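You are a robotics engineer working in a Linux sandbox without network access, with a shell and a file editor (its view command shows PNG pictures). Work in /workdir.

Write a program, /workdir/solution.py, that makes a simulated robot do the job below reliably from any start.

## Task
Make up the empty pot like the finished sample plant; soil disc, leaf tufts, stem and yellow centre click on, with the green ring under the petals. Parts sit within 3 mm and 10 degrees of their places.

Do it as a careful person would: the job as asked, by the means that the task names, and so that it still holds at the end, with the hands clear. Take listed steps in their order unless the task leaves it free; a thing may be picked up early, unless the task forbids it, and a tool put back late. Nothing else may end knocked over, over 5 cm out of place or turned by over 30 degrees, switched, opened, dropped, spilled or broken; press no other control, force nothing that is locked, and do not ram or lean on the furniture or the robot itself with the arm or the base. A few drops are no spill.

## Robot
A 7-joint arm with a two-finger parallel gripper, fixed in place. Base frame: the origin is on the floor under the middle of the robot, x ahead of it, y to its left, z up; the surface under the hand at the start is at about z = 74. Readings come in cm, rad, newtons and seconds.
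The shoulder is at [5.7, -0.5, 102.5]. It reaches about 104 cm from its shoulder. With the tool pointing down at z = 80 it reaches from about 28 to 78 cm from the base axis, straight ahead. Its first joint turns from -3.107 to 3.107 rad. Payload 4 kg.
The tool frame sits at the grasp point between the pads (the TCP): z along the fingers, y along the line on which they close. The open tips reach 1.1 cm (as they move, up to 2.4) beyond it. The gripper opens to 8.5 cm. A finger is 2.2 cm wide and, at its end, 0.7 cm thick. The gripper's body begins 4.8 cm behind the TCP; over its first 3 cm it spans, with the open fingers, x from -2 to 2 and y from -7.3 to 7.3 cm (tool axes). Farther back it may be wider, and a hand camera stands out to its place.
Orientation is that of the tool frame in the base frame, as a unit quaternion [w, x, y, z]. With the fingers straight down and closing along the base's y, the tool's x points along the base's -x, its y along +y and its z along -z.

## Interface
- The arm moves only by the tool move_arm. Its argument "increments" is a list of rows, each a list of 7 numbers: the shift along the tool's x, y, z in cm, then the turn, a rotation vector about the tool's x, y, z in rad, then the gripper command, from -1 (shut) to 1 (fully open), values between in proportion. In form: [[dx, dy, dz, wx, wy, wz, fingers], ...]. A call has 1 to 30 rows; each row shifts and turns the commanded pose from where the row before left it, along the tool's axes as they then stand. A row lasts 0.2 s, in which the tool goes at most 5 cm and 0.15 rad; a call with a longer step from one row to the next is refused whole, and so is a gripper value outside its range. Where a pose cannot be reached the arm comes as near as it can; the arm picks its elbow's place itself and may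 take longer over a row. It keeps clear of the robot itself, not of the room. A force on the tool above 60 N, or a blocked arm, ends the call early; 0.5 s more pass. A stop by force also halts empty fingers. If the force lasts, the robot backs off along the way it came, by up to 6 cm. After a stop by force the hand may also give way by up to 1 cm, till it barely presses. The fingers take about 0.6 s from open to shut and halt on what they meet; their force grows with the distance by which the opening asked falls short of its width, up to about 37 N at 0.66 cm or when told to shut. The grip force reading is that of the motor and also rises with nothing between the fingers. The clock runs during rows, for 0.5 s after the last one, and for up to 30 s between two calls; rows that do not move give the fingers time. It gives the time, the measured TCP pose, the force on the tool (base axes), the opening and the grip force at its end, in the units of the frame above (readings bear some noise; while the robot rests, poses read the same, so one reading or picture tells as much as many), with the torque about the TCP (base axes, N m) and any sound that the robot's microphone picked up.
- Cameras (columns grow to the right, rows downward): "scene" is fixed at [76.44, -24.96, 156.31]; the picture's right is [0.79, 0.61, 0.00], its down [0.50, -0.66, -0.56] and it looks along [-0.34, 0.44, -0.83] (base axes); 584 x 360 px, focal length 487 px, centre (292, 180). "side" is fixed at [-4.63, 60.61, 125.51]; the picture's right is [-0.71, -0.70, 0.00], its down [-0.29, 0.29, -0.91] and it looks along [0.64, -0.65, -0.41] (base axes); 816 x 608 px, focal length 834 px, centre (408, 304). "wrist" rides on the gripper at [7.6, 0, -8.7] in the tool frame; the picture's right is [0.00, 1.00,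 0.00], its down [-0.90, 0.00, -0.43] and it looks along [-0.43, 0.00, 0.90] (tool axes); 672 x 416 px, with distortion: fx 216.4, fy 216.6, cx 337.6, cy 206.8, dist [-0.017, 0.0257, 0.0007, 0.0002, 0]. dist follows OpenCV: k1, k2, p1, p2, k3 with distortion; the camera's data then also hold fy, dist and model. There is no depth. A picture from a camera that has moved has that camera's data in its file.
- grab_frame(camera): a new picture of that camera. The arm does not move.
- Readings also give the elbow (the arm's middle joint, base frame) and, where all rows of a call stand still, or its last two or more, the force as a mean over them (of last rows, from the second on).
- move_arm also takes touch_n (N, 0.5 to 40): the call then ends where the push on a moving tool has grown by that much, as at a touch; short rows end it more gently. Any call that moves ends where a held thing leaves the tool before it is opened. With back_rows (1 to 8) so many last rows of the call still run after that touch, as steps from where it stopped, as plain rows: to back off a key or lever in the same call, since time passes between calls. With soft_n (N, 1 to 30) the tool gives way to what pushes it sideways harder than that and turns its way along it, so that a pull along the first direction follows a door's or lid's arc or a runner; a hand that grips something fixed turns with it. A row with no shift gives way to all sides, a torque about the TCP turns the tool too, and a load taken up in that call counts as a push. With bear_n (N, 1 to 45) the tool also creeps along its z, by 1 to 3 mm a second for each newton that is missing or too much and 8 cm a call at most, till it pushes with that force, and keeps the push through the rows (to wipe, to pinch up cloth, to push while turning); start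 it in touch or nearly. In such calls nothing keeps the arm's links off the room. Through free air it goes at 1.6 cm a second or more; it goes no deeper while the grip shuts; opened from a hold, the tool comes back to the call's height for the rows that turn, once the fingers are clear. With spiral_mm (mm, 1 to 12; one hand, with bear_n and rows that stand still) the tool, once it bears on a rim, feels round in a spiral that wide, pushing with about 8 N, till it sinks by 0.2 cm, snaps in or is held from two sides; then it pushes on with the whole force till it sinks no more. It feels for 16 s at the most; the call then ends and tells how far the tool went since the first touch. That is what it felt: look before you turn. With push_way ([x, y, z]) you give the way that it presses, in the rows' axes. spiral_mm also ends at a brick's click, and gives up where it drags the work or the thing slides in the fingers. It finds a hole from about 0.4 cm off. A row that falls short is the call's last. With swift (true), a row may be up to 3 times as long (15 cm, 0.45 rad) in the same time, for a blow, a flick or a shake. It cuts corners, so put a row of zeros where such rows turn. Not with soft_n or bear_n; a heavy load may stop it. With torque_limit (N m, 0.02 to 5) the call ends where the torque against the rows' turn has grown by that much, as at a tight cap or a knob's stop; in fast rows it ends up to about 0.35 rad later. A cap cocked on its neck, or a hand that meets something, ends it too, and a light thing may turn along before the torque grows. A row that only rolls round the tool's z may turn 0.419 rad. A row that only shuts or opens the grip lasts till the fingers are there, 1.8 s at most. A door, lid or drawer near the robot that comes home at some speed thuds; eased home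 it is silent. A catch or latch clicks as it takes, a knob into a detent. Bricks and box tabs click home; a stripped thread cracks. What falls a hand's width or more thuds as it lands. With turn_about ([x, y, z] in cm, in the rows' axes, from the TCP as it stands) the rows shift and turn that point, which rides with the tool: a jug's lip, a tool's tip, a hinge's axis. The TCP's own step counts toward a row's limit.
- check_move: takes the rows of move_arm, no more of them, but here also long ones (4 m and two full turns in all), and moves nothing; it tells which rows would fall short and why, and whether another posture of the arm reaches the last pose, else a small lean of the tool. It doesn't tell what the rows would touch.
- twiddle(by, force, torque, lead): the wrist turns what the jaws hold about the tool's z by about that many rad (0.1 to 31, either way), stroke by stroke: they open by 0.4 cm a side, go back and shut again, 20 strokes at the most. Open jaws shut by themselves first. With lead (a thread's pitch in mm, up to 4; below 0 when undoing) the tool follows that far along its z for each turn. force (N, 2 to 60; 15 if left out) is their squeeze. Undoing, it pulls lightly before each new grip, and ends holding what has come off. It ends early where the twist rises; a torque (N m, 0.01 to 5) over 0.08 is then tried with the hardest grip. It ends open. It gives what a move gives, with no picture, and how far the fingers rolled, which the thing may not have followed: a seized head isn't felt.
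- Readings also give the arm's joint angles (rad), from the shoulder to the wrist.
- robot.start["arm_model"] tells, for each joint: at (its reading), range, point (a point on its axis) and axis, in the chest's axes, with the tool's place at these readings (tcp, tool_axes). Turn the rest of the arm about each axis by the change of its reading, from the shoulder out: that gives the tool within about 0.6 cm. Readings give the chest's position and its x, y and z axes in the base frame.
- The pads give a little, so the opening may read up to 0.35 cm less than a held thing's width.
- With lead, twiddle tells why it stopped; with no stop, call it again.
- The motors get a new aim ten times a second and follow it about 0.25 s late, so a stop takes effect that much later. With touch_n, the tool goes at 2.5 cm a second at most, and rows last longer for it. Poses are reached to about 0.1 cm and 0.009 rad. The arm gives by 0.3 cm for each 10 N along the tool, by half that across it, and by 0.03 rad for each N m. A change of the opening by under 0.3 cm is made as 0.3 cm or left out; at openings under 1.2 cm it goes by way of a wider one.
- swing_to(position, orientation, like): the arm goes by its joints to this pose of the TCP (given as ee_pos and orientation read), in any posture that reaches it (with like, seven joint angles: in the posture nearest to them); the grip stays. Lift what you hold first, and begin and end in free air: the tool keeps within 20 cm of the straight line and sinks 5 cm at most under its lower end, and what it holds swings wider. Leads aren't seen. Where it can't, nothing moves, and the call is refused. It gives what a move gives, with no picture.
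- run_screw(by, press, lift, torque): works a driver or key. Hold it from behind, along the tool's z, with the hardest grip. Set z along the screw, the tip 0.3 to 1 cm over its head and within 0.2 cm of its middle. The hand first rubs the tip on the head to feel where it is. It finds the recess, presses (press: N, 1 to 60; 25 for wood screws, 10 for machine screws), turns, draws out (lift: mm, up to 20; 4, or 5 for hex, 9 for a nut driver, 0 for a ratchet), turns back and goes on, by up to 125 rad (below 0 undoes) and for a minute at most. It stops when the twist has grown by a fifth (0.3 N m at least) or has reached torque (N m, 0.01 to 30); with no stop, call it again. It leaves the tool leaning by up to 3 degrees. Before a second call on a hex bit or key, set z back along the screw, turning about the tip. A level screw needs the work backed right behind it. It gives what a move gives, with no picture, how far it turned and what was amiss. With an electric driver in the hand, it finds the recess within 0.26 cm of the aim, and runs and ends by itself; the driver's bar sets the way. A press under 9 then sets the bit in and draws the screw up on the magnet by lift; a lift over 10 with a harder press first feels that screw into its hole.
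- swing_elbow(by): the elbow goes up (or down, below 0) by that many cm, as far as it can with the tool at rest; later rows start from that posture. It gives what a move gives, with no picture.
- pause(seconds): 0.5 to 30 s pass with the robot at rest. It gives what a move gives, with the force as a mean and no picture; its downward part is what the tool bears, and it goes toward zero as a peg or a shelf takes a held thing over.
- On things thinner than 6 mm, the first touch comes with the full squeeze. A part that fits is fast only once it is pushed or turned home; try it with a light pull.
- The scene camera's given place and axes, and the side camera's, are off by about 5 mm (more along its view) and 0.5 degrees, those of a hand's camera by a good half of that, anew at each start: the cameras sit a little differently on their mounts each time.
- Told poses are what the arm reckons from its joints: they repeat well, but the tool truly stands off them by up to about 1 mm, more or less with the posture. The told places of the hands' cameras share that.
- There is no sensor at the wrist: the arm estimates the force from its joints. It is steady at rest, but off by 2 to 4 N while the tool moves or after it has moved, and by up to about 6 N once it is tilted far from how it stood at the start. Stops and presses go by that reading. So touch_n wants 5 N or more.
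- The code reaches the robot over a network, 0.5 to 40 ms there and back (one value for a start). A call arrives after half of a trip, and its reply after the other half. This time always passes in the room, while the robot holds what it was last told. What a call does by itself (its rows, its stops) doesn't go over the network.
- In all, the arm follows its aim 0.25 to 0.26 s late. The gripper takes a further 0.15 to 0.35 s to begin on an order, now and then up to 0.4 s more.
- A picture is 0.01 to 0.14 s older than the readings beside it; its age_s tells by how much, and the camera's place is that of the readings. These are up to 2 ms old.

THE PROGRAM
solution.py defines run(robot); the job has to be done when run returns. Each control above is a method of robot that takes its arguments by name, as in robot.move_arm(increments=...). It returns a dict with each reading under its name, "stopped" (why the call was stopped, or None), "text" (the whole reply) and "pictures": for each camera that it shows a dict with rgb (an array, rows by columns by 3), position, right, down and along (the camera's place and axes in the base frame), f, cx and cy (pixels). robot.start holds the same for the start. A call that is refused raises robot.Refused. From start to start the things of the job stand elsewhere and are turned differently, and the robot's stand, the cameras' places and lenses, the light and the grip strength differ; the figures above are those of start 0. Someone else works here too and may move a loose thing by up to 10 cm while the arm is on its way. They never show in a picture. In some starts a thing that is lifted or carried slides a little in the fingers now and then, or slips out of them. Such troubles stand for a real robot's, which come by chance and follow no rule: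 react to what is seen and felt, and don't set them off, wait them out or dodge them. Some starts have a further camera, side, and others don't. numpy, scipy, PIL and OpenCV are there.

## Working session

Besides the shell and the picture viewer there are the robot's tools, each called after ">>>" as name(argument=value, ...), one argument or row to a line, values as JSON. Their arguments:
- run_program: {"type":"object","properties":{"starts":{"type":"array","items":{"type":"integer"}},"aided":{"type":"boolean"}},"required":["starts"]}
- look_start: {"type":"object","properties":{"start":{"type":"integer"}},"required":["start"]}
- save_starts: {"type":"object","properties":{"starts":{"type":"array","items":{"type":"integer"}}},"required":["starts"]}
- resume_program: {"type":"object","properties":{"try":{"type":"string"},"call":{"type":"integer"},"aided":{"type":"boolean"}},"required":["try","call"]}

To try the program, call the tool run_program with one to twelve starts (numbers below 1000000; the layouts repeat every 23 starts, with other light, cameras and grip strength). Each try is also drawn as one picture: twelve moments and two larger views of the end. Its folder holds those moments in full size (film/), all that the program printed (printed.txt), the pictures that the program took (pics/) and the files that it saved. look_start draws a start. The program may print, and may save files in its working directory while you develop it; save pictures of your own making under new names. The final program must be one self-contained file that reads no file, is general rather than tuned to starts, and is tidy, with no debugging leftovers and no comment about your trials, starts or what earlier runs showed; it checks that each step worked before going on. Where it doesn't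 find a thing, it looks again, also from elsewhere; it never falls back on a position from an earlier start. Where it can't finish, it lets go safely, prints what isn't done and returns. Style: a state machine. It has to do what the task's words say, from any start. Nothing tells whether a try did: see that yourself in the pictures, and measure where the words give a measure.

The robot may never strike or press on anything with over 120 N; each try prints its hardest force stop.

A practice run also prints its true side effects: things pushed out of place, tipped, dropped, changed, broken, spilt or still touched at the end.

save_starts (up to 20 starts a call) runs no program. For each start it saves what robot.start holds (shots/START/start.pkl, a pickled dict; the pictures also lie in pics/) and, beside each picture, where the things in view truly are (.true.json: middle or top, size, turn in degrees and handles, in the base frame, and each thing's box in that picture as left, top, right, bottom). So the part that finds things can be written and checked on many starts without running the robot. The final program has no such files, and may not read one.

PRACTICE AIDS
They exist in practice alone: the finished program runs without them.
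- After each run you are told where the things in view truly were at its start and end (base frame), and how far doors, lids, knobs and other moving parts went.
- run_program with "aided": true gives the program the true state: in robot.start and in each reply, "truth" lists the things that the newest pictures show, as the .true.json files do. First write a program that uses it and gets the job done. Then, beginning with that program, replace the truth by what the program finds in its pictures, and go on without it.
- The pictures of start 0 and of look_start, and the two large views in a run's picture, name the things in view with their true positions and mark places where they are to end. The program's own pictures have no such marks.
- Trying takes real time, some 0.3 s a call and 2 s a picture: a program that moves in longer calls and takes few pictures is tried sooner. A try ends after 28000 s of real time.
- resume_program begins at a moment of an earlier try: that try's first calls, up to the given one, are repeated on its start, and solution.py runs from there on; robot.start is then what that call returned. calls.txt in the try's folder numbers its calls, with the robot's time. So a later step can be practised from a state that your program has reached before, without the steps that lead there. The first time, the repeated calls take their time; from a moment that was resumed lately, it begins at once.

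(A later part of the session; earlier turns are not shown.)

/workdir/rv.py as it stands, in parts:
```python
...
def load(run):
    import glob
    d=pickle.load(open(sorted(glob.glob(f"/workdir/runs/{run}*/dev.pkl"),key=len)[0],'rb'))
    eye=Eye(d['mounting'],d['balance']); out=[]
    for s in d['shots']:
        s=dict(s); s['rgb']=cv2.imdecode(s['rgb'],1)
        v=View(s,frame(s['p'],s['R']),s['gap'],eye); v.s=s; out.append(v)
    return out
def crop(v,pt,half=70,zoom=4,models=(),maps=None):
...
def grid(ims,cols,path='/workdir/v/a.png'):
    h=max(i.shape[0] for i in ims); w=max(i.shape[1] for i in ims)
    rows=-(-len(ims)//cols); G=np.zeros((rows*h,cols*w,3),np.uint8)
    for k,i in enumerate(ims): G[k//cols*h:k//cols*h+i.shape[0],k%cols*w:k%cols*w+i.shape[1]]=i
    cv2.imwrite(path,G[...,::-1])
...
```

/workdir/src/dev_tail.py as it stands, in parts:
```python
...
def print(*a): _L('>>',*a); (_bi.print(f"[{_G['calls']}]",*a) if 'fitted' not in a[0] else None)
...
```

```bash
cd /workdir && cat src/g_arm.py src/dev_tail.py src/pot_tail.py src/slip_tail.py src/drop_tail.py; cat lg.sh; cat rv.py
```

```text
# ---------------------------------------------------------------- the arm

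SHOULDER = np.array([6.0, 0.0, 102.5])
UPPER_ARM, FOREARM, WRIST_TO_TCP = 42.0, 31.4, 31.0
POINTING_DOWN = np.diag([1.0, -1.0, -1.0])
CAMERA_AT = np.array([7.6, 0.0, -8.7])
MAX_ROWS = 30
GIVE = 0.065  # how far the arm's aim lies beyond the tool for each newton that it pushes with


class Setback(Exception):
    """Something went otherwise than planned, and the work has to be looked at afresh."""


def hand_axes(heading, pitch=0.0):
    """The hand pointing down with its camera on this side; pitch swings the tips that way."""
    return turn(UP * heading) @ POINTING_DOWN @ turn([0, pitch, 0])


def tilt_and_heading(tool):
    tilt = swing(-UP, tool[:3, 2])
    return tilt, bearing(turn(-tilt) @ tool[:3, 0])


def wrist_of(tool):
    return place(tool, -WRIST_TO_TCP * UP) - SHOULDER


def outwards(point):
    return bearing(point[:2] - SHOULDER[:2])


def strain(tool, slack=0.0):
    """How awkward a pose is for the arm with its elbow up; infinite if it cannot take it."""
    wrist = wrist_of(tool)
    span = np.linalg.norm(wrist)
    if not 27 - slack < span < 71.3 + slack:
        return np.inf
    if np.linalg.norm(wrist - UPPER_ARM * UP) < FOREARM + 6 - 3 * slack:
        return np.inf  # the upper arm would stand upright, where the first joint winds up
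    slope = (np.arcsin(wrist[2] / span)
             - np.arccos((span ** 2 + FOREARM ** 2 - UPPER_ARM ** 2) / (2 * span * FOREARM)))
    forearm = np.cos(slope) * level(bearing(wrist)) + np.sin(slope) * UP
    bend = swing(tool[:3, 2], forearm)
    twist, roll = np.arccos(np.clip([level(bearing(wrist) - np.pi / 2), tool[:3, 1]] @ unit(bend), -1, 1))
    if np.linalg.norm(bend) > 1.93 + slack / 20 or max(roll, twist + 0.7) > 2.65 + slack / 10:
        return np.inf
    return 0.1 * roll ** 2 + max(0, span - 69) / 4 + 3 * max(0, 0.35 - np.linalg.norm(bend))


def interpolate(start, goal, step=3.0):
    """Poses from start to goal that turn the hand the way its last joint has room to."""
    (tilt0, heading0), (tilt1, heading1) = tilt_and_heading(start), tilt_and_heading(goal)
    side0, side1 = bearing(wrist_of(start)), bearing(wrist_of(goal))
    sweep = wrap(heading1 - side1) - wrap(heading0 - side0) + wrap(side1 - side0)
    shift = goal[:3, 3] - start[:3, 3]
    count = 1 + int(max(np.linalg.norm(shift) / step, (abs(sweep) + np.linalg.norm(tilt1 - tilt0)) / 0.13))
    return [frame(start[:3, 3] + shift * s, turn(tilt0 + (tilt1 - tilt0) * s) @ hand_axes(heading0 + sweep * s))
            for s in np.linspace(0, 1, count + 1)]


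class Arm:
    """The robot's controls in terms of poses, and its latest readings."""

    def __init__(self, robot):
        self.robot, self.eye = robot, Eye()
        self.command, self.holding = 1.0, None
        self.snapped = self.popped = False
        self.idle = np.zeros(3)
        self.read(robot.start)

    def read(self, reply):
        w, x, y, z = reply['orientation']
        self.tool = frame(reply['ee_pos'], Rotation.from_quat([x, y, z, w]).as_matrix())
        self.gap, self.force = reply['finger_gap'], np.array(reply['force'], float)
        self.joints = reply['joint angles']
        heard = ' '.join(line for line in (reply.get('text') or '').splitlines() if line.startswith('heard'))
        self.snapped |= 'snap' in heard
        self.popped |= 'pop' in heard
        if self.holding is not None and self.gap < self.holding - 0.6:
            self.holding = None
            raise Setback('the part slipped in the fingers')

    @property
    def contorted(self):
        """Whether the elbow has wandered far from the top, or the wrist has turned over."""
        return abs(self.joints[2]) > 1.1 or abs(self.joints[4]) > 2.3 or self.joints[5] < 0

    def send(self, steps, **options):
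        """Run steps (shift and turn along the tool's axes); tells whether a touch ended them."""
        rows = [[float(value) for value in (*step, self.command)] for step in steps]
        for first in range(0, len(rows), MAX_ROWS):
            reply = self.robot.move_arm(increments=rows[first:first + MAX_ROWS], **options)
            self.read(reply)
            if reply['stopped'] and not options:
                raise Setback(f'the arm was stopped: {reply["stopped"]}')
            if reply['stopped']:
                return True
        return False

    def follow(self, waypoints):
        poses = [self.tool]
        for waypoint in waypoints:
            poses += interpolate(poses[-1], waypoint, 3.5)[1:]
        for first in range(0, len(poses) - 1, MAX_ROWS):
            stretch = poses[first:first + MAX_ROWS + 1]
            steps = [seen_from(a, b) for a, b in zip(stretch, stretch[1:])]
            self.send([(*step[:3, 3], *turn_vector(step[:3, :3])) for step in steps])
            if np.linalg.norm(self.tool[:3, 3] - stretch[-1][:3, 3]) > 1.0:
                raise Setback('the arm fell short of its goal')

    def shift(self, vector, step=3.0, **options):
        count = 1 + int(np.linalg.norm(vector) / step)
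        return self.send([(*(self.tool[:3, :3].T @ vector / count), 0, 0, 0)] * count, **options)

    def feel(self, vector, force=5.0, step=0.2):
        """Shift slowly until something is touched; tells whether it was."""
        return self.shift(vector, step, touch_n=force)

    def tare(self):
        """Take the present reading as that of a tool that touches nothing."""
        self.idle = self.force

    @property
    def load(self):
        return self.force - self.idle

    def bear(self, force, **options):
        way = [float(value) for value in self.tool[:3, :3].T @ -UP]
        self.send([(0,) * 6] * 4, bear_n=force, push_way=way, **options)

    def ease(self):
        """Take back a downward push."""
        if self.load[2] > 4:
            self.shift(GIVE * self.load[2] * UP)

    def press_home(self, lowest):
        """Push harder and harder until something snaps or the tool has sunk to this height.

        The arm drifts sideways under load, which would lever the disc out of the pot, so
        that drift is steered out after each step.
        """
        start, steered = self.tool[:3, 3], np.zeros(3)
        for force in range(8, 30, 2):
            for _ in range(3):
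                drift = (self.tool[:3, 3] - start) * [1, 1, 0]
                relaxed = drift + 0.06 * self.load * [1, 1, 0]
                step = unit(relaxed) * min(np.linalg.norm(relaxed), 0.14) - drift
                if np.linalg.norm(step) > 0.085 and not self.snapped:
                    self.shift(step)
                    steered += step
            if self.snapped or self.tool[2, 3] < lowest or np.linalg.norm(steered) > 0.8:
                break
            self.bear(force)
        self.shift(GIVE * (self.load[2] - 1.5) * UP - steered)

    def tug(self):
        """Tell whether the held part stays where it is under a light pull."""
        height = self.tool[2, 3]
        for _ in range(8):
            if self.load[2] < -4 or self.tool[2, 3] > height + 0.4:
                break
            self.shift(max(GIVE * (self.load[2] + 3), 0.12) * UP)
        fast = self.load[2] < -4
        self.shift(GIVE * min(self.load[2] + 1, 0) * UP)
        return fast

    def open(self, gap):
        self.holding = None
        command = float(np.clip(2 * gap / FULL_GAP - 1, -1, 1))
        if command != self.command:
            self.command = command
            self.send([(0,) * 6])

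    def shut(self):
        self.command = -1.0
        self.send([(0,) * 6])
        self.send([(0,) * 6])

    def unfold(self, goal):
        """Go to this pose and take the posture with the elbow up; by rows if the joints find no way."""
        side = bearing(wrist_of(goal))
        x, y, z, w = Rotation.from_matrix(goal[:3, :3]).as_quat()
        like = [float(angle) for angle in (side, 0.3, 0, 1.4, 0, 1.0, wrap(tilt_and_heading(goal)[1] - side))]
        for _ in range(2):
            try:
                reply = self.robot.swing_to(position=goal[:3, 3].tolist(), orientation=[w, x, y, z], like=like)
                return self.read(reply)
            except self.robot.Refused:
                with suppress(Setback):
                    self.follow([goal])

    def look(self):
        picture = self.robot.grab_frame(camera='wrist')['pictures']['wrist']
        if self.eye.balance is None:
            self.eye.balance = white_balance(picture['rgb'])
        return View(picture, self.tool, self.gap, self.eye)


def route(start, goal, body, posts):
    """Waypoints that lift a body of points (tool frame) over the posts on its way."""
    poses = interpolate(start, goal, 2.0)
    for _ in range(2):
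        heights = []
        for pose in poses:
            points = place(pose, body)
            from_ends = min(apart(pose[:3, 3], end[:3, 3]) for end in (start, goal))
            floor = BOARD_Z + min(9.5, 1.5 + from_ends)
            heights.append(pose[2, 3] + max(rise_needed(points, posts, 1.8), floor - points[:, 2].min()))
        heights = maximum_filter1d(heights, 3)
        heights = np.minimum(np.maximum.accumulate(heights), np.maximum.accumulate(heights[::-1])[::-1])
        poses = [within_reach(shifted(pose, (z - pose[2, 3]) * UP)) for pose, z in zip(poses, heights)]
    return poses[:1] + poses + poses[-1:] + [goal]


def within_reach(tool):
    """The pose, drawn in towards the shoulder if the arm cannot stretch so far."""
    wrist = wrist_of(tool)
    excess = np.hypot(*wrist[:2]) - np.sqrt(max(72.3 ** 2 - wrist[2] ** 2, 0))
    return shifted(tool, -max(excess, 0) * level(bearing(wrist)))

import pickle as _pk, time as _tm, traceback as _tb, builtins as _bi
np.set_printoptions(precision=2,suppress=True,linewidth=200)
_NM={'empty flower pot':POT,'soil disc':DISC,'leaf tuft':TUFT,'flower stem':STEM,'sepal ring':SEPALS,'petal ring':PETALS,'flower centre':CENTRE}
_G=dict(log=None,shots=[],truth=None,calls=0,state='',job=None,clock=0)
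def _L(*a): _G['log'].write(' '.join(str(x) for x in a)+'\n'); _G['log'].flush()
def print(*a): _L('>>',*a); (_bi.print(f"[{_G['calls']}]",*a) if 'fitted' not in a[0] else None)
_STD=('clock','ee_pos','orientation','force','torque','finger_gap','gripper_force','joint angles','elbow','joints allow','chest')
class _Rob:
    def __init__(s,r): s.r=r; s.start=r.start; s.Refused=r.Refused
    def __getattr__(s,n):
        def f(**kw):
            d=getattr(s.r,n)(**kw); _G['calls']+=1
            if d.get('truth'): _G['truth']=d['truth']
            if n=='grab_frame':
                p=dict(d['pictures']['wrist']); a=_G['job'].arm; p['rgb']=cv2.imencode('.png',p['rgb'])[1]
                j=_G['job']; p.update(p=a.tool[:3,3].copy(),R=a.tool[:3,:3].copy(),gap=a.gap,truth=d.get('truth'),tag=_G['state'],cam='wrist',held=j.held,call=_G['calls'],kind=j.part.kind.name if j.part else None)
                _G['shots'].append(p); _L(f"   #{_G['calls']} pic {len(_G['shots'])-1}")
            else:
                _G['clock']=d['clock']; x=' ; '.join(l for l in d['text'].split('\n') if not l.startswith(_STD))
                o={k:v for k,v in kw.items() if k not in('increments','push_way','position','orientation','like')}
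                j=_G['job']; h=''
                if _G['state']=='insert' and j.held is not None:
                    w,a,b,c=d['orientation']; T=frame(d['ee_pos'],Rotation.from_quat([a,b,c,w]).as_matrix()); h='rel '+str(turn(-UP*bearing(T[:,0]))@((T@j.held)[:3,3]-j.seat[:3,3]))
                _L(f"   #{_G['calls']} {len(kw.get('increments',[]))}r {o or ''} {d['ee_pos']} F{d['force']} g{d['finger_gap']} q={np.round(d['joint angles'],1).tolist()} {h} {x[:260]}")
            return d
        return f
def _cmp(th):
    c=[t for t in _G['truth'] or [] if _NM.get(t['name']) is th.kind]
    s=f"{th.kind.name} {th.middle} lean {np.degrees(lean(th.pose)):.0f} h{np.degrees(bearing(th.pose[:,2])):.0f}"
    if c: t=min(c,key=lambda t:apart(t['centre'],th.middle)); s+=f" err {th.middle-t['centre']} tilt {t['tilt']}"
    return s
def _wrap(name):
    f=getattr(Job,name)
    def g(s,*a,**k):
        _G['state']=name; t=_tm.process_time(); _L(f"== {name} {s.part.kind.name if s.part else ''} t={_G['clock']} call={_G['calls']}")
        r=f(s,*a,**k)
        if name=='survey': [_L('   ',_cmp(t)) for t in [s.pot]+s.loose]
        if name=='steady_pot': _L('   ',_cmp(s.pot))
        if name=='inspect': _L('   ',_cmp(s.part))
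        if name in('grasp','aim') and s.held is not None: _L('    held',s.held[:3,3],s.held[:3,2],_cmp(s.in_hand()[0]))
        if name=='aim' and s.seat is not None: _L('    seat',s.seat[:3,3],'vs pot',s.seat[:3,3]-(s.pot.pose@s.place)[:3,3],_cmp(s.pot))
        if _tm.process_time()-t>3: _L(f'    cpu {_tm.process_time()-t:.1f}')
        return r
    g.__name__=name; setattr(Job,name,g)
for _n in _STATES if '_STATES' in globals() else 'find_work survey steady_pot choose inspect grasp nudge lay_flat aim insert release recover finish give_up'.split(): _wrap(_n)
_fit0=fit
def fit(model,pose,views,*a,**k):
    r=_fit0(model,pose,views,*a,**k)
    if _G['state'] in('grasp','aim','release','insert','finish'): _L(f"      fit n={len(model)} v={len(views)} score {r[1]:.2f} moved {r[0][:3,3]-pose[:3,3]} rot {np.degrees(turn_vector(r[0][:3,:3]@pose[:3,:3].T))}")
    return r
def run(robot):
    _G['log']=open('log.txt','w'); j=_G['job']=Job(_Rob(robot))
    try: j.run()
    except Exception: _bi.print(_tb.format_exc()[-1500:]); _L(_tb.format_exc())
    _bi.print('clock',_G['clock'],'calls',_G['calls'],'cpu',round(_tm.process_time()))
    _pk.dump(dict(shots=_G['shots'],mounting=j.arm.eye.mounting,balance=j.arm.eye.balance),open('dev.pkl','wb'))
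exec(open('/workdir/src/dev_tail.py').read().replace("j=_G['job']=Job(","j=_G['job']=SlipJob("))
class SlipJob(Job):
    """dev only: lets go of some parts early in their carry"""
    def __init__(s,r):
        super().__init__(r)
        s.rng=np.random.default_rng(int(abs(r.start['ee_pos'][0]*1000+r.start['ee_pos'][1]*77+r.start['pictures']['wrist']['rgb'].sum()%1000)))
        s.todo=set(np.flatnonzero(s.rng.random(9)<[0,.4,.4,.4,.4,.6,0,.6,0]).tolist()); send=s.arm.send
        def slipping(steps,**o):
            a=s.arm
            if s.held is not None and len(s.seated) in s.todo and _G['state']=='aim' and len(steps)>10:
                s.todo.remove(len(s.seated)); k=len(steps)-2-int(s.rng.integers(0,7 if s.part.kind is TUFT else 9))
                if k: send(steps[:k],**o)
                a.holding=None; a.command=min(1,2*(s.part.kind.width+1.2)/FULL_GAP-1); send(steps[k:k+2]); s.setbacks=0
                raise Setback(f'DROP {s.part.kind.name} row {k}/{len(steps)} at {a.tool[:3,3].round(0)} pot {apart(a.tool[:3,3],s.pot.middle):.0f}')
            return send(steps,**o)
        s.arm.send=slipping
exec(open('/workdir/src/dev_tail.py').read().replace("j=_G['job']=Job(","j=_G['job']=SlipJob("))
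class SlipJob(Job):
    """dev only: lets go of some parts early in their carry"""
    def __init__(s,r):
        super().__init__(r)
        s.rng=np.random.default_rng(int(abs(r.start['ee_pos'][0]*1000+r.start['ee_pos'][1]*77+r.start['pictures']['wrist']['rgb'].sum()%1000)))
        s.todo=set(np.flatnonzero(s.rng.random(9)<[.3,.3,.3,.3,.3,.5,.5,.5,.5]).tolist()); send=s.arm.send
        def slipping(steps,**o):
            a=s.arm
            if s.held is not None and len(s.seated) in s.todo and _G['state']=='aim' and len(steps)>4:
                s.todo.remove(len(s.seated)); k=int(s.rng.integers(0,min(14,len(steps)-2)))
                if k: send(steps[:k],**o)
                a.holding=None; a.command=min(1,2*(s.part.kind.width+1.2)/FULL_GAP-1); send(steps[k:k+2]); s.setbacks=0
                raise Setback(f'DROP {s.part.kind.name} row {k}/{len(steps)} at {a.tool[:3,3].round(0)} pot {apart(a.tool[:3,3],s.pot.middle):.0f}')
            return send(steps,**o)
        s.arm.send=slipping
exec(open('/workdir/src/dev_tail.py').read().replace("j=_G['job']=Job(","j=_G['job']=DropJob("))
_NAMES={v:k for k,v in _NM.items()}
class DropJob(Job):
    """dev only: drops parts on purpose and sees whether they are got back upright"""
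    def __init__(s,r):
        super().__init__(r)
        s.rng=np.random.default_rng(int(abs(r.start['ee_pos'][0]*1000+r.start['ee_pos'][1]*77+r.start['pictures']['wrist']['rgb'].sum()%1000)))
        s.tests=[SEPALS,CENTRE,PETALS,STEM,TUFT,PETALS,SEPALS,CENTRE]; s.dropped=False; s.steadied=False; s.t0=0; s.misses=0
    def steady_pot(s): return s.choose
    def choose(s):
        if not s.tests: return s.finish
        c=[t for t in s.loose if t.kind is s.tests[0]]
        if not c:
            s.misses+=1
            if s.misses>1: return s.next('FAIL not found')
            return s.survey
        s.part=max(c,key=lambda t:lean(t.pose)-0.001*apart(t.middle,s.pot.middle)); return s.inspect
    def next(s,msg):
        _L('RESULT',s.tests[0].name,msg,'calls',s.t0,_G['calls']); s.tests.pop(0); s.dropped=False
        s.setbacks=s.grasps=s.misses=0; s.laid_flat=False; s.shunned=[]; s.t0=_G['calls']; return s.choose
    def give_up(s):
        if s.held is not None: s.lay_flat()
        return s.next('FAIL gave up')
    def grasp(s):
        r=super().grasp()
        if r==s.aim or s.held is not None or s.plan_grasp() is not None: return r
    def recover(s):
        if s.setbacks>3 and s.arm.holding is None and s.arm.gap>2: s.held=None; s.next('FAIL setbacks')
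        return super().recover()
    def aim(s):
        arm,k=s.arm,s.part.kind
        if not s.dropped:
            s.dropped=True; _G['state']='drop'; _L('== drop',k.name)
            for _ in range(300):
                p=place(s.board,[s.rng.uniform(-20,2),s.rng.uniform(-15,35),0]); p[2]=BOARD_Z+s.rng.uniform(9,17)+(k.hold if k.height>5 else 0)
                pitch=s.rng.uniform(0.9,1.4) if k is PETALS else s.rng.uniform(0,1.2)
                tool=frame(p,hand_axes(s.rng.uniform(-3,3),pitch))
                if strain(tool)<np.inf and 42<np.hypot(*p[:2])<68 and apart(p,s.pot.middle)>11 and clearance(place(tool,s.body()),s.posts())>2.5 and all(apart(p,t.middle)>7 for t in s.loose if t is not s.part): break
            s.travel(tool); arm.open(k.width+1.5); s.held=None; s.robot.pause(seconds=2); s.t0=_G['calls']; s.grasps=0; s.laid_flat=False
            return s.recover
        s.look(); c=[t for t in _G['truth'] if t['name']==_NAMES[k]]; t=min(c,key=lambda t:np.linalg.norm(t['centre']-arm.tool[:3,3]))
        s.lay_flat()
        return s.next(('ok' if t['tilt']<15 else 'WRONG')+f" tilt {t['tilt']}")
del DropJob.grasp
#!/bin/bash
# lg.sh run from to : log lines between two call numbers
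awk -v a=$2 -v b=$3 '{ if (match($0,/^   #[0-9]+/)) { n=substr($0,5,RLENGTH-4)+0 } if (n>=a && n<=b) print }' /workdir/runs/$1/log.txt | sed 's/stopped in row.*/TOUCH/; s/mean force: [^;]*//; s/ QQ//' | cut -c1-${4:-200}
"""load views of a dev run"""
import pickle, sys, numpy as np, cv2
from lib import *
import lib
np.set_printoptions(precision=2,suppress=True,linewidth=200)
NM={'empty flower pot':POT,'soil disc':DISC,'leaf tuft':TUFT,'flower stem':STEM,'sepal ring':SEPALS,'petal ring':PETALS,'flower centre':CENTRE}
def load(run):
    import glob
    d=pickle.load(open(sorted(glob.glob(f"/workdir/runs/{run}*/dev.pkl"),key=len)[0],'rb'))
    eye=Eye(d['mounting'],d['balance']); out=[]
    for s in d['shots']:
        s=dict(s); s['rgb']=cv2.imdecode(s['rgb'],1)
        v=View(s,frame(s['p'],s['R']),s['gap'],eye); v.s=s; out.append(v)
    return out
def crop(v,pt,half=70,zoom=4,models=(),maps=None):
    c=v.project(pt); x0,y0=int(c[0]-half),int(c[1]-half)
    img=v.rgb if maps is None else np.uint8(np.dstack([v.colour(m)*255 for m in (maps*3)[:3]]))
    if maps is None: img=np.uint8(255*(img/255.)**0.7)
    M=np.float32([[zoom,0,-x0*zoom+zoom/2-.5],[0,zoom,-y0*zoom+zoom/2-.5]])
    im=cv2.warpAffine(img,M,(2*half*zoom,2*half*zoom),flags=cv2.INTER_CUBIC)
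    for solids,col in models:
        for s in solids:
            p=(v.project(s)-[x0,y0])*zoom+zoom/2-.5
            cv2.polylines(im,[cv2.convexHull(np.int32(np.round(p*16)))],True,col,1,cv2.LINE_AA,4)
    return im
def grid(ims,cols,path='/workdir/v/a.png'):
    h=max(i.shape[0] for i in ims); w=max(i.shape[1] for i in ims)
    rows=-(-len(ims)//cols); G=np.zeros((rows*h,cols*w,3),np.uint8)
    for k,i in enumerate(ims): G[k//cols*h:k//cols*h+i.shape[0],k%cols*w:k%cols*w+i.shape[1]]=i
    cv2.imwrite(path,G[...,::-1])
def sol(kind,pose): return [place(pose,s) for _,_,s in kind.model]
```

```bash
cd /workdir && bash lg.sh 026_start15 355 470 210 | grep -v "pic [0-9]*$" | head -150
```

```text
   #355 8r  [62.97, -11.42, 90.58] F[0.5, 0.4, 0.3] g2.8 q=[-0.1, 0.8, 0.2, 1.2, -0.2, 1.2, -0.2]  
      fit n=4 v=1 score 0.89 moved [-0.03  0.03  0.  ] rot [0. 0. 0.]
   #357 1r  [62.8, -11.56, 90.54] F[-0.1, -0.9, 0.1] g2.8 q=[-0.1, 0.8, 0.2, 1.2, -0.2, 1.2, -0.2]  
   #358 13r {'touch_n': 7} [62.94, -11.42, 85.55] F[-0.5, -0.2, 2.0] g2.8 q=[-0.1, 0.8, 0.2, 1.3, -0.2, 1.1, -0.2]  
   #359 1r  [62.93, -11.41, 85.54] F[-0.4, -0.2, 1.9] g1.15 q=[-0.1, 0.8, 0.2, 1.3, -0.2, 1.1, -0.2]  
   #360 1r  [62.94, -11.41, 85.54] F[-0.5, -0.2, 2.0] g1.15 q=[-0.1, 0.8, 0.2, 1.3, -0.2, 1.1, -0.2]  
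   #361 4r {'touch_n': 25} [62.92, -11.4, 87.1] F[-0.4, -0.2, -0.2] g1.15 q=[-0.1, 0.8, 0.2, 1.3, -0.2, 1.1, -0.2]  
   #362 1r  [62.88, -11.41, 89.57] F[0.9, 0.4, 0.8] g1.15 q=[-0.1, 0.8, 0.2, 1.2, -0.2, 1.2, -0.2]  
    held [-0.01  0.02 10.65] [-0. -0. -1.] stem [ 62.88 -11.41  85.25] lean 0 h165 err [-0.02  0.09 -0.05] tilt 0
== aim stem t=652.3 call=362
   #363 10r  [60.95, -2.43, 101.59] F[-1.6, 0.6, 0.6] g1.15 q=[0.0, 0.6, 0.2, 1.1, -0.1, 1.4, -0.1]  
   #364 2r  [60.3, 0.49, 101.64] F[-1.1, -1.5, -0.2] g2.32 q=[0.1, 0.6, 0.1, 1.1, -0.1, 1.4, -0.1]  
>> aim: DROP stem row 10/17 at [ 60.   0. 102.] pot 2
== recover stem t=655.8 call=364
   #365 1r  [60.3, 0.52, 103.99] F[0.2, 1.6, 0.3] g2.32 q=[0.1, 0.6, 0.1, 1.1, -0.1, 1.5, -0.1]  
   #366 1r  [60.3, 0.52, 104.01] F[0.9, 1.8, 0.1] g0.0 q=[0.1, 0.6, 0.1, 1.1, -0.1, 1.5, -0.1]  
   #367 1r  [60.31, 0.52, 104.0] F[0.9, 1.8, 0.1] g0.0 q=[0.1, 0.6, 0.1, 1.1, -0.1, 1.5, -0.1]  
== survey stem t=658.3 call=367
   #368 1r  [60.31, 0.52, 104.01] F[0.8, 1.9, 0.2] g8.51 q=[0.1, 0.6, 0.1, 1.1, -0.1, 1.5, -0.1]  
   #369 13r  [44.31, 4.02, 101.98] F[-0.8, 0.0, 1.4] g8.51 q=[0.2, 0.2, 0.1, 1.7, -0.0, 1.2, -0.1]  
   #371 18r  [38.35, 31.02, 102.03] F[-0.7, 0.2, -1.9] g8.51 q=[0.8, 0.3, -0.1, 1.7, 0.2, 1.1, -1.0]  
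   #373 14r  [58.32, 30.96, 102.1] F[-0.8, 0.0, -1.8] g8.51 q=[0.6, 0.6, -0.1, 1.1, 0.2, 1.3, -0.6]  
   #375 18r  [58.37, 4.09, 101.96] F[0.0, 0.2, 1.2] g8.51 q=[0.1, 0.4, -0.0, 1.5, 0.0, 1.1, -0.1]  
   #377 18r  [58.33, -22.9, 102.05] F[0.0, 0.7, 1.9] g8.51 q=[-0.5, 0.5, -0.0, 1.3, -0.1, 1.2, 0.5]  
   #379 13r  [40.29, -22.99, 101.97] F[-2.3, 0.2, -1.0] g8.51 q=[-0.6, 0.2, 0.0, 1.7, -0.1, 1.1, 0.7]  
   #381 25r  [38.52, 16.93, 101.96] F[0.4, 0.3, -0.2] g8.51 q=[0.2, 0.3, -0.4, 1.7, 0.0, 1.3, -0.5]  
   #383 18r  [48.34, 42.96, 101.82] F[-0.3, 0.4, 0.8] g8.51 q=[0.7, 0.7, -0.3, 1.1, 0.4, 1.4, -1.0]  
   #385 17r  [48.29, 16.99, 102.13] F[-0.3, 0.0, 0.1] g8.51 q=[0.2, 0.3, -0.3, 1.7, 0.2, 1.1, -0.6]  
   #387 14r  [66.39, 16.96, 102.05] F[-1.3, -0.4, -1.2] g8.51 q=[0.2, 0.7, -0.3, 1.0, 0.3, 1.3, -0.4]  
   #389 18r  [66.22, -9.9, 101.97] F[-0.5, 0.8, 0.0] g8.51 q=[-0.3, 0.6, -0.3, 1.1, 0.2, 1.2, 0.1]  
   #391 13r  [48.3, -9.98, 102.06] F[-0.4, 0.9, -0.6] g8.51 q=[-0.6, 0.2, -0.3, 1.7, 0.0, 1.0, 0.2]  
   #393 18r  [48.26, -37.0, 101.91] F[-2.4, 1.8, -0.8] g8.51 q=[-0.9, 0.5, -0.3, 1.3, -0.0, 1.2, 0.7]  
   #395 19r  [38.43, -9.95, 102.09] F[0.8, 0.0, -0.6] g8.51 q=[-0.5, 0.2, -0.3, 1.7, 0.1, 1.3, 0.2]  
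    pot [59.49 -0.96 78.65] lean 0 h31 err [0.09 0.04 0.05] tilt 0
    petal ring [ 56.49 -17.13  75.65] lean 0 h-40 err [ 0.19  0.07 -0.05] tilt 0
    green ring [34.89 -3.84 74.5 ] lean 0 h0 err [0.09 0.06 0.  ] tilt 0
    yellow centre [ 64.06 -23.23  75.78] lean 0 h0 err [ 0.16 -0.03 -0.02] tilt 0
    stem [64.1  -0.33 82.81] lean 84 h25 err [0.1  0.07 0.01] tilt 84
    cpu 43.7
== choose  t=729.2 call=396
== inspect stem t=729.2 call=396
   #397 19r  [61.06, 5.73, 92.27] F[-0.4, -0.8, 1.9] g8.51 q=[-0.1, 0.7, -0.3, 1.3, 0.2, 1.2, -0.3]  
   #399 9r  [55.08, -0.25, 92.22] F[-0.4, 1.9, -0.4] g8.51 q=[-0.2, 0.6, -0.4, 1.5, 0.2, 1.1, -0.2]  
   #401 9r  [61.02, -6.41, 92.31] F[-0.7, -0.3, -1.3] g8.51 q=[-0.3, 0.7, -0.3, 1.3, 0.2, 1.2, -0.1]  
    stem [64.06 -0.34 82.83] lean 83 h25 err [0.06 0.06 0.03] tilt 84
== grasp stem t=767.0 call=402
   #403 1r  [61.02, -6.41, 92.33] F[-0.6, -0.2, -1.1] g2.83 q=[-0.3, 0.7, -0.3, 1.3, 0.2, 1.2, -0.1]  
   #404 11r  [67.46, 1.19, 87.47] F[-1.1, 1.8, 0.0] g2.83 q=[-0.1, 1.0, -0.4, 0.8, 0.4, 1.5, 0.2]  
      fit n=4 v=1 score 0.81 moved [-0.02  0.04  0.  ] rot [0. 0. 0.]
   #406 1r  [67.34, 1.21, 87.58] F[-1.1, 0.4, 0.0] g2.83 q=[-0.1, 1.0, -0.4, 0.8, 0.4, 1.5, 0.2]  
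   #407 9r {'touch_n': 7} [67.24, 1.25, 83.94] F[-1.0, 0.4, 2.5] g2.83 q=[-0.1, 1.0, -0.4, 0.9, 0.4, 1.4, 0.2]  
   #408 1r  [67.38, 1.34, 83.96] F[-0.6, -0.5, 2.0] g1.15 q=[-0.1, 1.1, -0.4, 0.9, 0.4, 1.4, 0.2]  
   #409 1r  [67.38, 1.34, 83.96] F[-0.7, -0.5, 1.9] g1.15 q=[-0.1, 1.1, -0.4, 0.9, 0.4, 1.4, 0.2]  
   #410 4r {'touch_n': 25} [67.33, 1.31, 85.44] F[0.3, -0.2, -2.0] g1.15 q=[-0.1, 1.0, -0.4, 0.8, 0.4, 1.5, 0.2]  
   #411 1r  [67.38, 1.35, 88.03] F[0.9, 0.5, -1.0] g1.15 q=[-0.1, 1.0, -0.4, 0.8, 0.3, 1.5, 0.2]  
    held [-9.44  0.01  3.32] [ 0.96 -0.   -0.27] stem [64.15 -0.14 86.91] lean 83 h25 err [0.15 0.06 0.71] tilt 74
== lay_flat stem t=779.0 call=411
   #412 23r  [41.73, -22.1, 86.26] F[-0.1, 1.0, 0.3] g1.15 q=[-1.5, 1.2, -1.0, 1.5, 0.1, 1.2, 1.9]  
   #413 14r {'touch_n': 5} [41.73, -22.17, 83.48] F[1.1, 0.5, -1.5] g1.15 q=[-1.5, 1.2, -1.0, 1.5, 0.1, 1.2, 2.0]  
   #414 1r  [41.73, -22.17, 83.64] F[0.6, 1.0, -2.0] g1.15 q=[-1.5, 1.2, -1.0, 1.5, 0.1, 1.2, 2.0]  
   #415 1r  [41.73, -22.17, 83.64] F[0.5, 0.9, -1.9] g2.83 q=[-1.5, 1.2, -1.0, 1.5, 0.1, 1.2, 2.0]  
   #416 2r  [41.71, -22.21, 89.4] F[0.3, 0.5, -0.5] g2.83 q=[-1.5, 1.1, -1.0, 1.5, 0.1, 1.3, 1.9]  
== inspect stem t=791.1 call=416
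   #417 25r  [41.87, -16.12, 92.62] F[0.2, -0.9, 0.1] g2.83 q=[-0.7, 0.4, -0.3, 1.9, 0.1, 0.9, -0.2]  
   #419 11r  [35.83, -26.55, 92.73] F[-1.2, 1.0, 0.5] g2.83 q=[-1.0, 0.4, -0.3, 1.8, 0.1, 1.0, 0.1]  
    stem [ 41.51 -22.35  74.6 ] lean 90 h-110 err [ 0.11 -0.05 -0.  ] tilt 90
== grasp stem t=799.5 call=420
   #421 20r  [40.05, -26.7, 79.92] F[-1.1, 0.8, 0.7] g2.83 q=[-1.1, 0.9, -0.1, 1.6, -0.5, 1.2, -0.6]  
      fit n=4 v=1 score 0.84 moved [-0.22  0.08  0.  ] rot [0. 0. 0.]
   #423 1r  [39.67, -26.52, 79.94] F[0.6, -0.3, -0.3] g2.83 q=[-1.1, 0.9, -0.1, 1.6, -0.5, 1.1, -0.6]  
   #424 9r {'touch_n': 7} [39.85, -26.52, 76.56] F[-1.0, -0.6, 2.4] g2.83 q=[-1.1, 1.0, -0.1, 1.6, -0.5, 1.1, -0.6]  
   #425 1r  [39.71, -26.53, 76.59] F[-1.1, -1.0, 4.5] g1.2 q=[-1.1, 1.0, -0.1, 1.6, -0.5, 1.1, -0.6]  
   #426 1r  [39.71, -26.53, 76.59] F[-1.0, -1.0, 4.5] g1.2 q=[-1.1, 1.0, -0.1, 1.6, -0.5, 1.1, -0.6]  
   #427 4r {'touch_n': 25} [39.82, -26.5, 77.91] F[0.4, 0.1, -0.9] g1.2 q=[-1.1, 0.9, -0.1, 1.6, -0.5, 1.1, -0.6]  
   #428 1r  [39.82, -26.48, 80.44] F[-1.2, 2.2, -0.5] g1.2 q=[-1.1, 0.9, -0.1, 1.6, -0.5, 1.2, -0.6]  
    held [-7.29 -0.03  8.22] [ 0.79  0.   -0.62] stem [ 41.36 -22.27  78.48] lean 90 h-110 err [-0.14 -0.07 -0.02] tilt 89
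== lay_flat stem t=811.6 call=428
   #429 20r  [42.99, -21.37, 87.26] F[-0.3, 0.5, 1.8] g1.2 q=[0.2, 0.9, 0.5, 1.5, 0.3, 1.3, -2.3]  
   #430 14r {'touch_n': 5} [42.95, -21.37, 84.91] F[-0.3, 0.9, 3.5] g1.2 q=[0.2, 1.0, 0.5, 1.5, 0.3, 1.3, -2.3]  TOUCH
   #431 1r  [42.95, -21.37, 85.02] F[0.0, 0.9, 3.2] g1.2 q=[0.2, 1.0, 0.5, 1.5, 0.3, 1.3, -2.3]  
   #432 1r  [42.96, -21.36, 85.07] F[-0.1, 0.6, 3.0] g2.77 q=[0.2, 1.0, 0.5, 1.5, 0.3, 1.3, -2.3]  
   #433 2r  [42.97, -21.32, 90.85] F[1.2, -0.4, 0.6] g2.77 q=[0.2, 0.9, 0.5, 1.5, 0.4, 1.4, -2.3]  
== inspect stem t=822.8 call=433
   #434 26r  [41.98, -15.99, 92.68] F[-0.3, -0.2, -1.0] g2.77 q=[-0.6, 0.3, -0.2, 1.9, 0.1, 0.9, -0.2]  
   #436 11r  [35.97, -26.43, 92.54] F[-0.7, 0.8, 1.5] g2.77 q=[-0.8, 0.4, -0.1, 1.8, 0.1, 0.9, 0.2]  
    stem [ 41.76 -22.97  80.33] lean 0 h0 err [0.06 0.03 0.03] tilt 0
== grasp stem t=831.5 call=437
   #438 8r  [41.73, -22.99, 89.49] F[-0.6, 0.2, 0.1] g2.77 q=[-0.7, 0.5, -0.1, 1.8, 0.1, 0.9, -0.0]  
      fit n=4 v=1 score 0.73 moved [-0.09  0.01  0.  ] rot [0. 0. 0.]
   #440 1r  [41.74, -22.98, 89.51] F[0.3, 0.8, 0.3] g2.77 q=[-0.7, 0.5, -0.1, 1.8, 0.1, 0.9, -0.0]  
   #441 13r {'touch_n': 7} [41.64, -22.96, 84.74] F[-0.3, 0.2, 1.2] g2.77 q=[-0.6, 0.5, -0.1, 1.9, 0.1, 0.7, -0.0]  
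   #442 1r  [41.64, -22.96, 84.75] F[-0.4, 0.1, 1.4] g1.15 q=[-0.6, 0.5, -0.1, 1.9, 0.1, 0.7, -0.0]  
   #443 1r  [41.64, -22.96, 84.75] F[-0.3, 0.1, 1.4] g1.15 q=[-0.6, 0.5, -0.1, 1.9, 0.1, 0.7, -0.0]  
   #444 4r {'touch_n': 25} [41.66, -23.02, 86.22] F[-1.4, 0.0, -1.7] g1.15 q=[-0.7, 0.5, -0.1, 1.8, 0.1, 0.8, -0.1]  
   #445 1r  [41.68, -23.01, 88.8] F[-1.1, -0.6, -0.5] g1.15 q=[-0.7, 0.5, -0.1, 1.8, 0.1, 0.9, -0.0]  
    held [ 0.04 -0.04 10.74] [-0.  0. -1.] stem [ 41.71 -23.03  84.39] lean 0 h153 err [ 0.01 -0.03  0.09] tilt 0
== aim stem t=842.2 call=445
   #446 23r  [59.45, 5.17, 101.42] F[-0.4, -0.1, 1.5] g1.15 q=[-0.1, 0.6, -0.3, 1.2, 0.2, 1.4, -0.3]  
   #448 4r  [59.36, -6.94, 101.37] F[-0.1, 0.4, -0.7] g1.15 q=[-0.3, 0.6, -0.3, 1.2, 0.2, 1.4, -0.0]  
      fit n=21 v=2 score 0.14 moved [-1.04 -0.92  0.  ] rot [-0.    0.    4.38]
   #450 11r  [56.55, 5.09, 101.96] F[0.1, -0.8, 1.3] g1.15 q=[-0.1, 0.5, -0.3, 1.3, 0.2, 1.4, -0.2]  
   #452 9r  [50.48, -0.78, 101.94] F[0.3, 0.3, 1.7] g1.15 q=[-0.2, 0.4, -0.3, 1.5, 0.1, 1.3, -0.1]  
   #454 9r  [56.35, -6.91, 102.0] F[-1.4, 1.4, 1.3] g1.15 q=[-0.3, 0.5, -0.3, 1.3, 0.2, 1.4, -0.0]  
      fit n=21 v=3 score 0.46 moved [-0.77 -0.71  0.  ] rot [0.   0.   3.16]
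      fit n=21 v=3 score 0.46 moved [-0.03 -0.03  0.  ] rot [0.   0.   0.43]
>> aim: the pot is not in sight
== recover stem t=856.7 call=455
   #456 1r  [56.35, -6.95, 103.96] F[0.0, -0.1, 0.3] g1.15 q=[-0.3, 0.5, -0.3, 1.2, 0.2, 1.4, 0.0]  
   #457 1r  [56.37, -6.94, 104.02] F[-0.3, 0.2, 0.2] g1.15 q=[-0.3, 0.5, -0.3, 1.2, 0.2, 1.4, 0.0]  
   #458 1r  [56.37, -6.94, 104.01] F[-0.3, 0.2, 0.1] g1.15 q=[-0.3, 0.5, -0.3, 1.2, 0.2, 1.4, 0.0]  
== lay_flat stem t=860.5 call=458
   #460 18r  [41.59, -22.79, 87.23] F[-0.4, -0.2, 0.6] g1.15 q=[-0.6, 0.5, -0.1, 1.8, 0.1, 0.8, -0.1]  
   #461 14r {'touch_n': 5} [41.58, -22.75, 84.88] F[-0.5, 0.5, 1.2] g1.15 q=[-0.7, 0.5, -0.1, 1.9, 0.1, 0.7, -0.1]  TOUCH
   #462 1r  [41.57, -22.76, 84.96] F[0.3, 0.3, 0.3] g1.15 q=[-0.7, 0.5, -0.1, 1.9, 0.1, 0.7, -0.1]  
   #463 1r  [41.57, -22.76, 84.96] F[0.3, 0.2, 0.3] g2.83 q=[-0.7, 0.5, -0.1, 1.9, 0.1, 0.7, -0.1]  
   #464 2r  [41.59, -22.7, 90.77] F[-1.6, -1.4, 0.7] g2.83 q=[-0.7, 0.4, -0.1, 1.8, 0.1, 0.9, -0.1]  
== inspect stem t=870.8 call=464
   #465 8r  [42.02, -16.17, 92.64] F[0.1, -0.4, 1.3] g2.83 q=[-0.6, 0.3, -0.2, 1.9, 0.1, 0.9, -0.2]  
   #467 10r  [35.9, -26.5, 92.58] F[0.5, -0.1, 1.2] g2.83 q=[-0.8, 0.4, -0.1, 1.8, 0.1, 1.0, 0.2]  
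    stem [ 41.64 -22.84  80.33] lean 0 h0 err [ 0.04 -0.04  0.03] tilt 0
== grasp stem t=875.6 call=468
   #469 8r  [41.67, -22.73, 89.66] F[-0.6, -1.3, 0.3] g2.83 q=[-0.7, 0.4, -0.2, 1.8, 0.1, 0.9, -0.0]  
      fit n=4 v=1 score 0.73 moved [-0.06  0.03  0.  ] rot [0. 0. 0.]
```

```bash
cd /workdir && cat > t14.py <<'E'
from rv import *
vs=load(sys.argv[1]); a,b=int(sys.argv[2]),int(sys.argv[3]); name=sys.argv[4]
for v in vs:
    if a<=v.s['call']<=b:
        print(v.s['call'],v.s['tag'],v.tool[:3,3],[(t['centre'],t['tilt']) for t in v.s['truth'] or [] if t['name']==name])
E
python3 t14.py 026_start15 395 456 'empty flower pot'; ls runs/026_start15 runs/026_start15/film; grep -n "^41[0-9]\|^42[0-9]\|^43[0-9]" runs/026_start15/calls.txt | cut -c1-150 | head -30
```

```text
396 survey [ 38.43  -9.95 102.09] [([59.4, -1.0, 78.6], 0)]
398 inspect [61.06  5.73 92.27] [([59.4, -1.0, 78.6], 0)]
400 inspect [55.08 -0.25 92.22] [([59.4, -1.0, 78.6], 0)]
402 inspect [61.02 -6.41 92.31] [([59.4, -1.0, 78.6], 0)]
405 grasp [67.46  1.19 87.47] [([59.4, -1.0, 78.6], 0)]
418 inspect [ 41.87 -16.12  92.62] [([53.7, -5.1, 79.5], 80)]
420 inspect [ 35.83 -26.55  92.73] [([53.7, -5.1, 79.5], 80)]
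422 grasp [ 40.05 -26.7   79.92] [([53.7, -5.1, 79.5], 80)]
435 inspect [ 41.98 -15.99  92.68] [([53.7, -5.1, 79.5], 80)]
437 inspect [ 35.97 -26.43  92.54] [([53.7, -5.1, 79.5], 80)]
439 grasp [ 41.73 -22.99  89.49] [([53.7, -5.1, 79.5], 80)]
447 aim [ 59.45   5.17 101.42] [([53.7, -5.1, 79.5], 80)]
449 aim [ 59.36  -6.94 101.37] [([53.7, -5.1, 79.5], 80)]
451 aim [ 56.55   5.09 101.96] [([53.7, -5.1, 79.5], 80)]
453 aim [ 50.48  -0.78 101.94] [([53.7, -5.1, 79.5], 80)]
455 aim [ 56.35  -6.91 102.  ] [([53.7, -5.1, 79.5], 80)]
runs/026_start15:
calls.txt
dev.pkl
film
film.png
log.txt
pics
printed.txt
solution.py

runs/026_start15/film:
00_0s.png
01_74s.png
02_111s.png
03_155s.png
04_236s.png
05_329s.png
06_435s.png
07_622s.png
08_892s.png
09_1105s.png
10_1292s.png
11_1451s.png
410:410 778.3 s move_arm
411:411 779.0 s move_arm
412:412 785.0 s move_arm
413:413 788.3 s move_arm
414:414 789.0 s move_arm
415:415 790.1 s move_arm
416:416 791.1 s move_arm
417:417 796.8 s move_arm
418:418 796.8 s grab_frame
419:419 799.5 s move_arm
420:420 799.5 s grab_frame
421:421 804.8 s move_arm
422:422 804.8 s grab_frame
423:423 805.5 s move_arm
424:424 807.8 s move_arm
425:425 808.9 s move_arm
426:426 809.6 s move_arm
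427:427 811.0 s move_arm
428:428 811.6 s move_arm
429:429 816.6 s move_arm
430:430 820.0 s move_arm
431:431 820.7 s move_arm
432:432 821.8 s move_arm
433:433 822.8 s move_arm
434:434 828.7 s move_arm
435:435 828.7 s grab_frame
436:436 831.5 s move_arm
437:437 831.5 s grab_frame
438:438 834.3 s move_arm
439:439 834.3 s grab_frame
```

```bash
cd /workdir && for r in 026_start14 026_start8 026_start4; do echo "=== $r"; grep -n "^>>" runs/$r/log.txt | cut -c1-120 | head -14; done; grep -n "lean" runs/026_start14/log.txt | grep -i tuft | tail -5; grep -n "lean" runs/026_start8/log.txt | tail -12
```

```text
=== 026_start14
82:>> soil disc fitted
105:>> aim: DROP leaf tuft row 6/11 at [59. 15. 94.] pot 3
161:>> nudge: no free way to take the leaf tuft
214:>> nudge: no free way to take the leaf tuft
267:>> nudge: no free way to take the leaf tuft
320:>> nudge: no free way to take the leaf tuft
373:>> nudge: no free way to take the leaf tuft
426:>> nudge: no free way to take the leaf tuft
479:>> nudge: no free way to take the leaf tuft
532:>> nudge: no free way to take the leaf tuft
585:>> nudge: no free way to take the leaf tuft
638:>> nudge: no free way to take the leaf tuft
691:>> nudge: no free way to take the leaf tuft
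744:>> nudge: no free way to take the leaf tuft
=== 026_start8
83:>> soil disc fitted
128:>> leaf tuft fitted
151:>> aim: DROP leaf tuft row 8/13 at [66.  9. 94.] pot 4
170:>> survey: the pot is not in sight
222:>> nudge: no free way to take the leaf tuft
274:>> nudge: no free way to take the leaf tuft
326:>> nudge: no free way to take the leaf tuft
342:>> survey: the pot is not in sight
394:>> nudge: no free way to take the leaf tuft
410:>> survey: the pot is not in sight
462:>> nudge: no free way to take the leaf tuft
478:>> survey: the pot is not in sight
530:>> nudge: no free way to take the leaf tuft
582:>> nudge: no free way to take the leaf tuft
=== 026_start4
87:>> soil disc fitted
133:>> leaf tuft fitted
201:>> leaf tuft fitted
224:>> aim: DROP leaf tuft row 19/21 at [61.  4. 94.] pot 3
321:>> leaf tuft fitted
389:>> leaf tuft fitted
412:>> aim: DROP stem row 7/16 at [ 67.   1. 102.] pot 5
512:>> stem fitted
555:>> green ring fitted
580:>> aim: DROP petal ring row 13/21 at [ 59.   4. 100.] pot 5
605:>> inspect: the petal ring is not where it was
627:>> inspect: the petal ring is not where it was
649:>> inspect: the petal ring is not where it was
671:>> inspect: the petal ring is not where it was
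832:    leaf tuft [66.65 32.2  78.75] lean 0 h0 err [-0.05  0.    0.05] tilt 0
833:    leaf tuft [72.83 28.68 78.75] lean 0 h0 err [-0.07 -0.02  0.05] tilt 0
835:    leaf tuft [62.96 41.1  78.75] lean 0 h0 err [-0.04 -0.    0.05] tilt 0
837:    leaf tuft [58.74 10.32 83.12] lean 91 h-177 err [-0.16 -0.08 -0.08] tilt 91
847:    leaf tuft [58.89 10.34 83.24] lean 88 h-177 err [-0.01 -0.06  0.04] tilt 91
516:    yellow centre [ 72.11 -16.24  75.78] lean 0 h0 err [ 0.21 -0.34 -0.02] tilt 0
517:    leaf tuft [60.83  6.74 83.2 ] lean 92 h-88 err [ 0.23 -0.26  0.  ] tilt 90
527:    leaf tuft [60.82  6.88 83.49] lean 89 h-88 err [ 0.22 -0.12  0.29] tilt 90
562:    pot [64.18  4.9  78.65] lean 0 h0 err [ 0.18 -0.2   0.05] tilt 0
563:    petal ring [ 50.53 -13.49  74.75] lean 0 h-61 err [ 0.23 -0.19 -0.05] tilt 0
564:    green ring [62.88 -6.95 75.4 ] lean 0 h0 err [ 0.28 -0.15  0.  ] tilt 0
565:    leaf tuft [67.68 30.53 78.75] lean 0 h0 err [ 0.28 -0.07  0.05] tilt 0
566:    stem [67.56 -5.56 81.23] lean 0 h0 err [ 0.16 -0.16  0.03] tilt 0
567:    leaf tuft [54.15 27.97 78.75] lean 0 h0 err [ 0.25 -0.13  0.05] tilt 0
568:    yellow centre [ 72.07 -16.06  76.01] lean 135 h90 err [ 0.17 -0.16  0.21] tilt 0
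569:    leaf tuft [60.84  6.76 83.21] lean 92 h-88 err [ 0.24 -0.24  0.01] tilt 90
579:    leaf tuft [60.84  6.88 83.45] lean 89 h-88 err [ 0.24 -0.12  0.25] tilt 90
```

```bash
cd /workdir && cat > t15.py <<'E'
from rv import *
ims=[]
for run,calls,pt in (('026_start14',(130,160),(58.9,10.3,83)),('026_start8',(185,221),(61,6.8,83)),('026_start4',(560,606),(56,9.5,75))):
    vs=[v for v in load(run) if v.s['tag']=='inspect']
    vs=[v for v in vs if np.linalg.norm(v.tool[:2,3]-pt[:2])<12]
    if run.endswith('t4'): vs=[v for v in vs if v.s['kind']=='petal ring']
    for v in vs[:3]:
        print(run,v.s['call'],v.tool[:3,3],[(t['name'],t['centre'],t['tilt']) for t in v.s['truth'] if t['name'] in('empty flower pot','petal ring') or t['name']=='leaf tuft' and t['centre'][2]>80])
        ims.append(crop(v,np.array(pt),85,2))
grid(ims,3)
E
python3 t15.py
```

```text
026_start14 54 [62.23 16.39 88.54] [('empty flower pot', [56.3, 12.9, 78.6], 0), ('petal ring', [47.5, -2.9, 74.8], 0)]
026_start14 56 [65.23  4.6  88.63] [('empty flower pot', [56.3, 12.9, 78.6], 0), ('petal ring', [47.5, -2.9, 74.8], 0)]
026_start14 101 [54.65 15.75 90.9 ] [('empty flower pot', [56.3, 12.9, 78.6], 0), ('petal ring', [47.5, -2.9, 74.8], 0), ('leaf tuft', [58.9, 10.4, 83.2], 91)]
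026_start8 86 [64.06 14.95 88.65] [('empty flower pot', [64.0, 5.1, 78.6], 0), ('petal ring', [50.3, -13.3, 74.8], 0), ('leaf tuft', [66.3, 3.3, 85.4], 0)]
026_start8 144 [57.04 12.41 91.05] [('empty flower pot', [64.0, 5.1, 78.6], 0), ('petal ring', [50.3, -13.3, 74.8], 0), ('leaf tuft', [66.3, 3.3, 85.4], 0), ('leaf tuft', [60.6, 7.0, 83.2], 90)]
026_start8 146 [51.96  5.59 91.08] [('empty flower pot', [64.0, 5.1, 78.6], 0), ('petal ring', [50.3, -13.3, 74.8], 0), ('leaf tuft', [66.3, 3.3, 85.4], 0), ('leaf tuft', [60.6, 7.0, 83.2], 90)]
026_start4 372 [47.68  1.44 82.83] [('empty flower pot', [63.0, 1.8, 78.6], 0), ('petal ring', [47.1, -5.2, 74.8], 0), ('leaf tuft', [65.0, 3.9, 85.4], 0), ('leaf tuft', [65.1, -0.2, 85.4], 0), ('leaf tuft', [60.9, -0.3, 85.4], 0), ('leaf tuft', [60.8, 3.8, 85.4], 0)]
```

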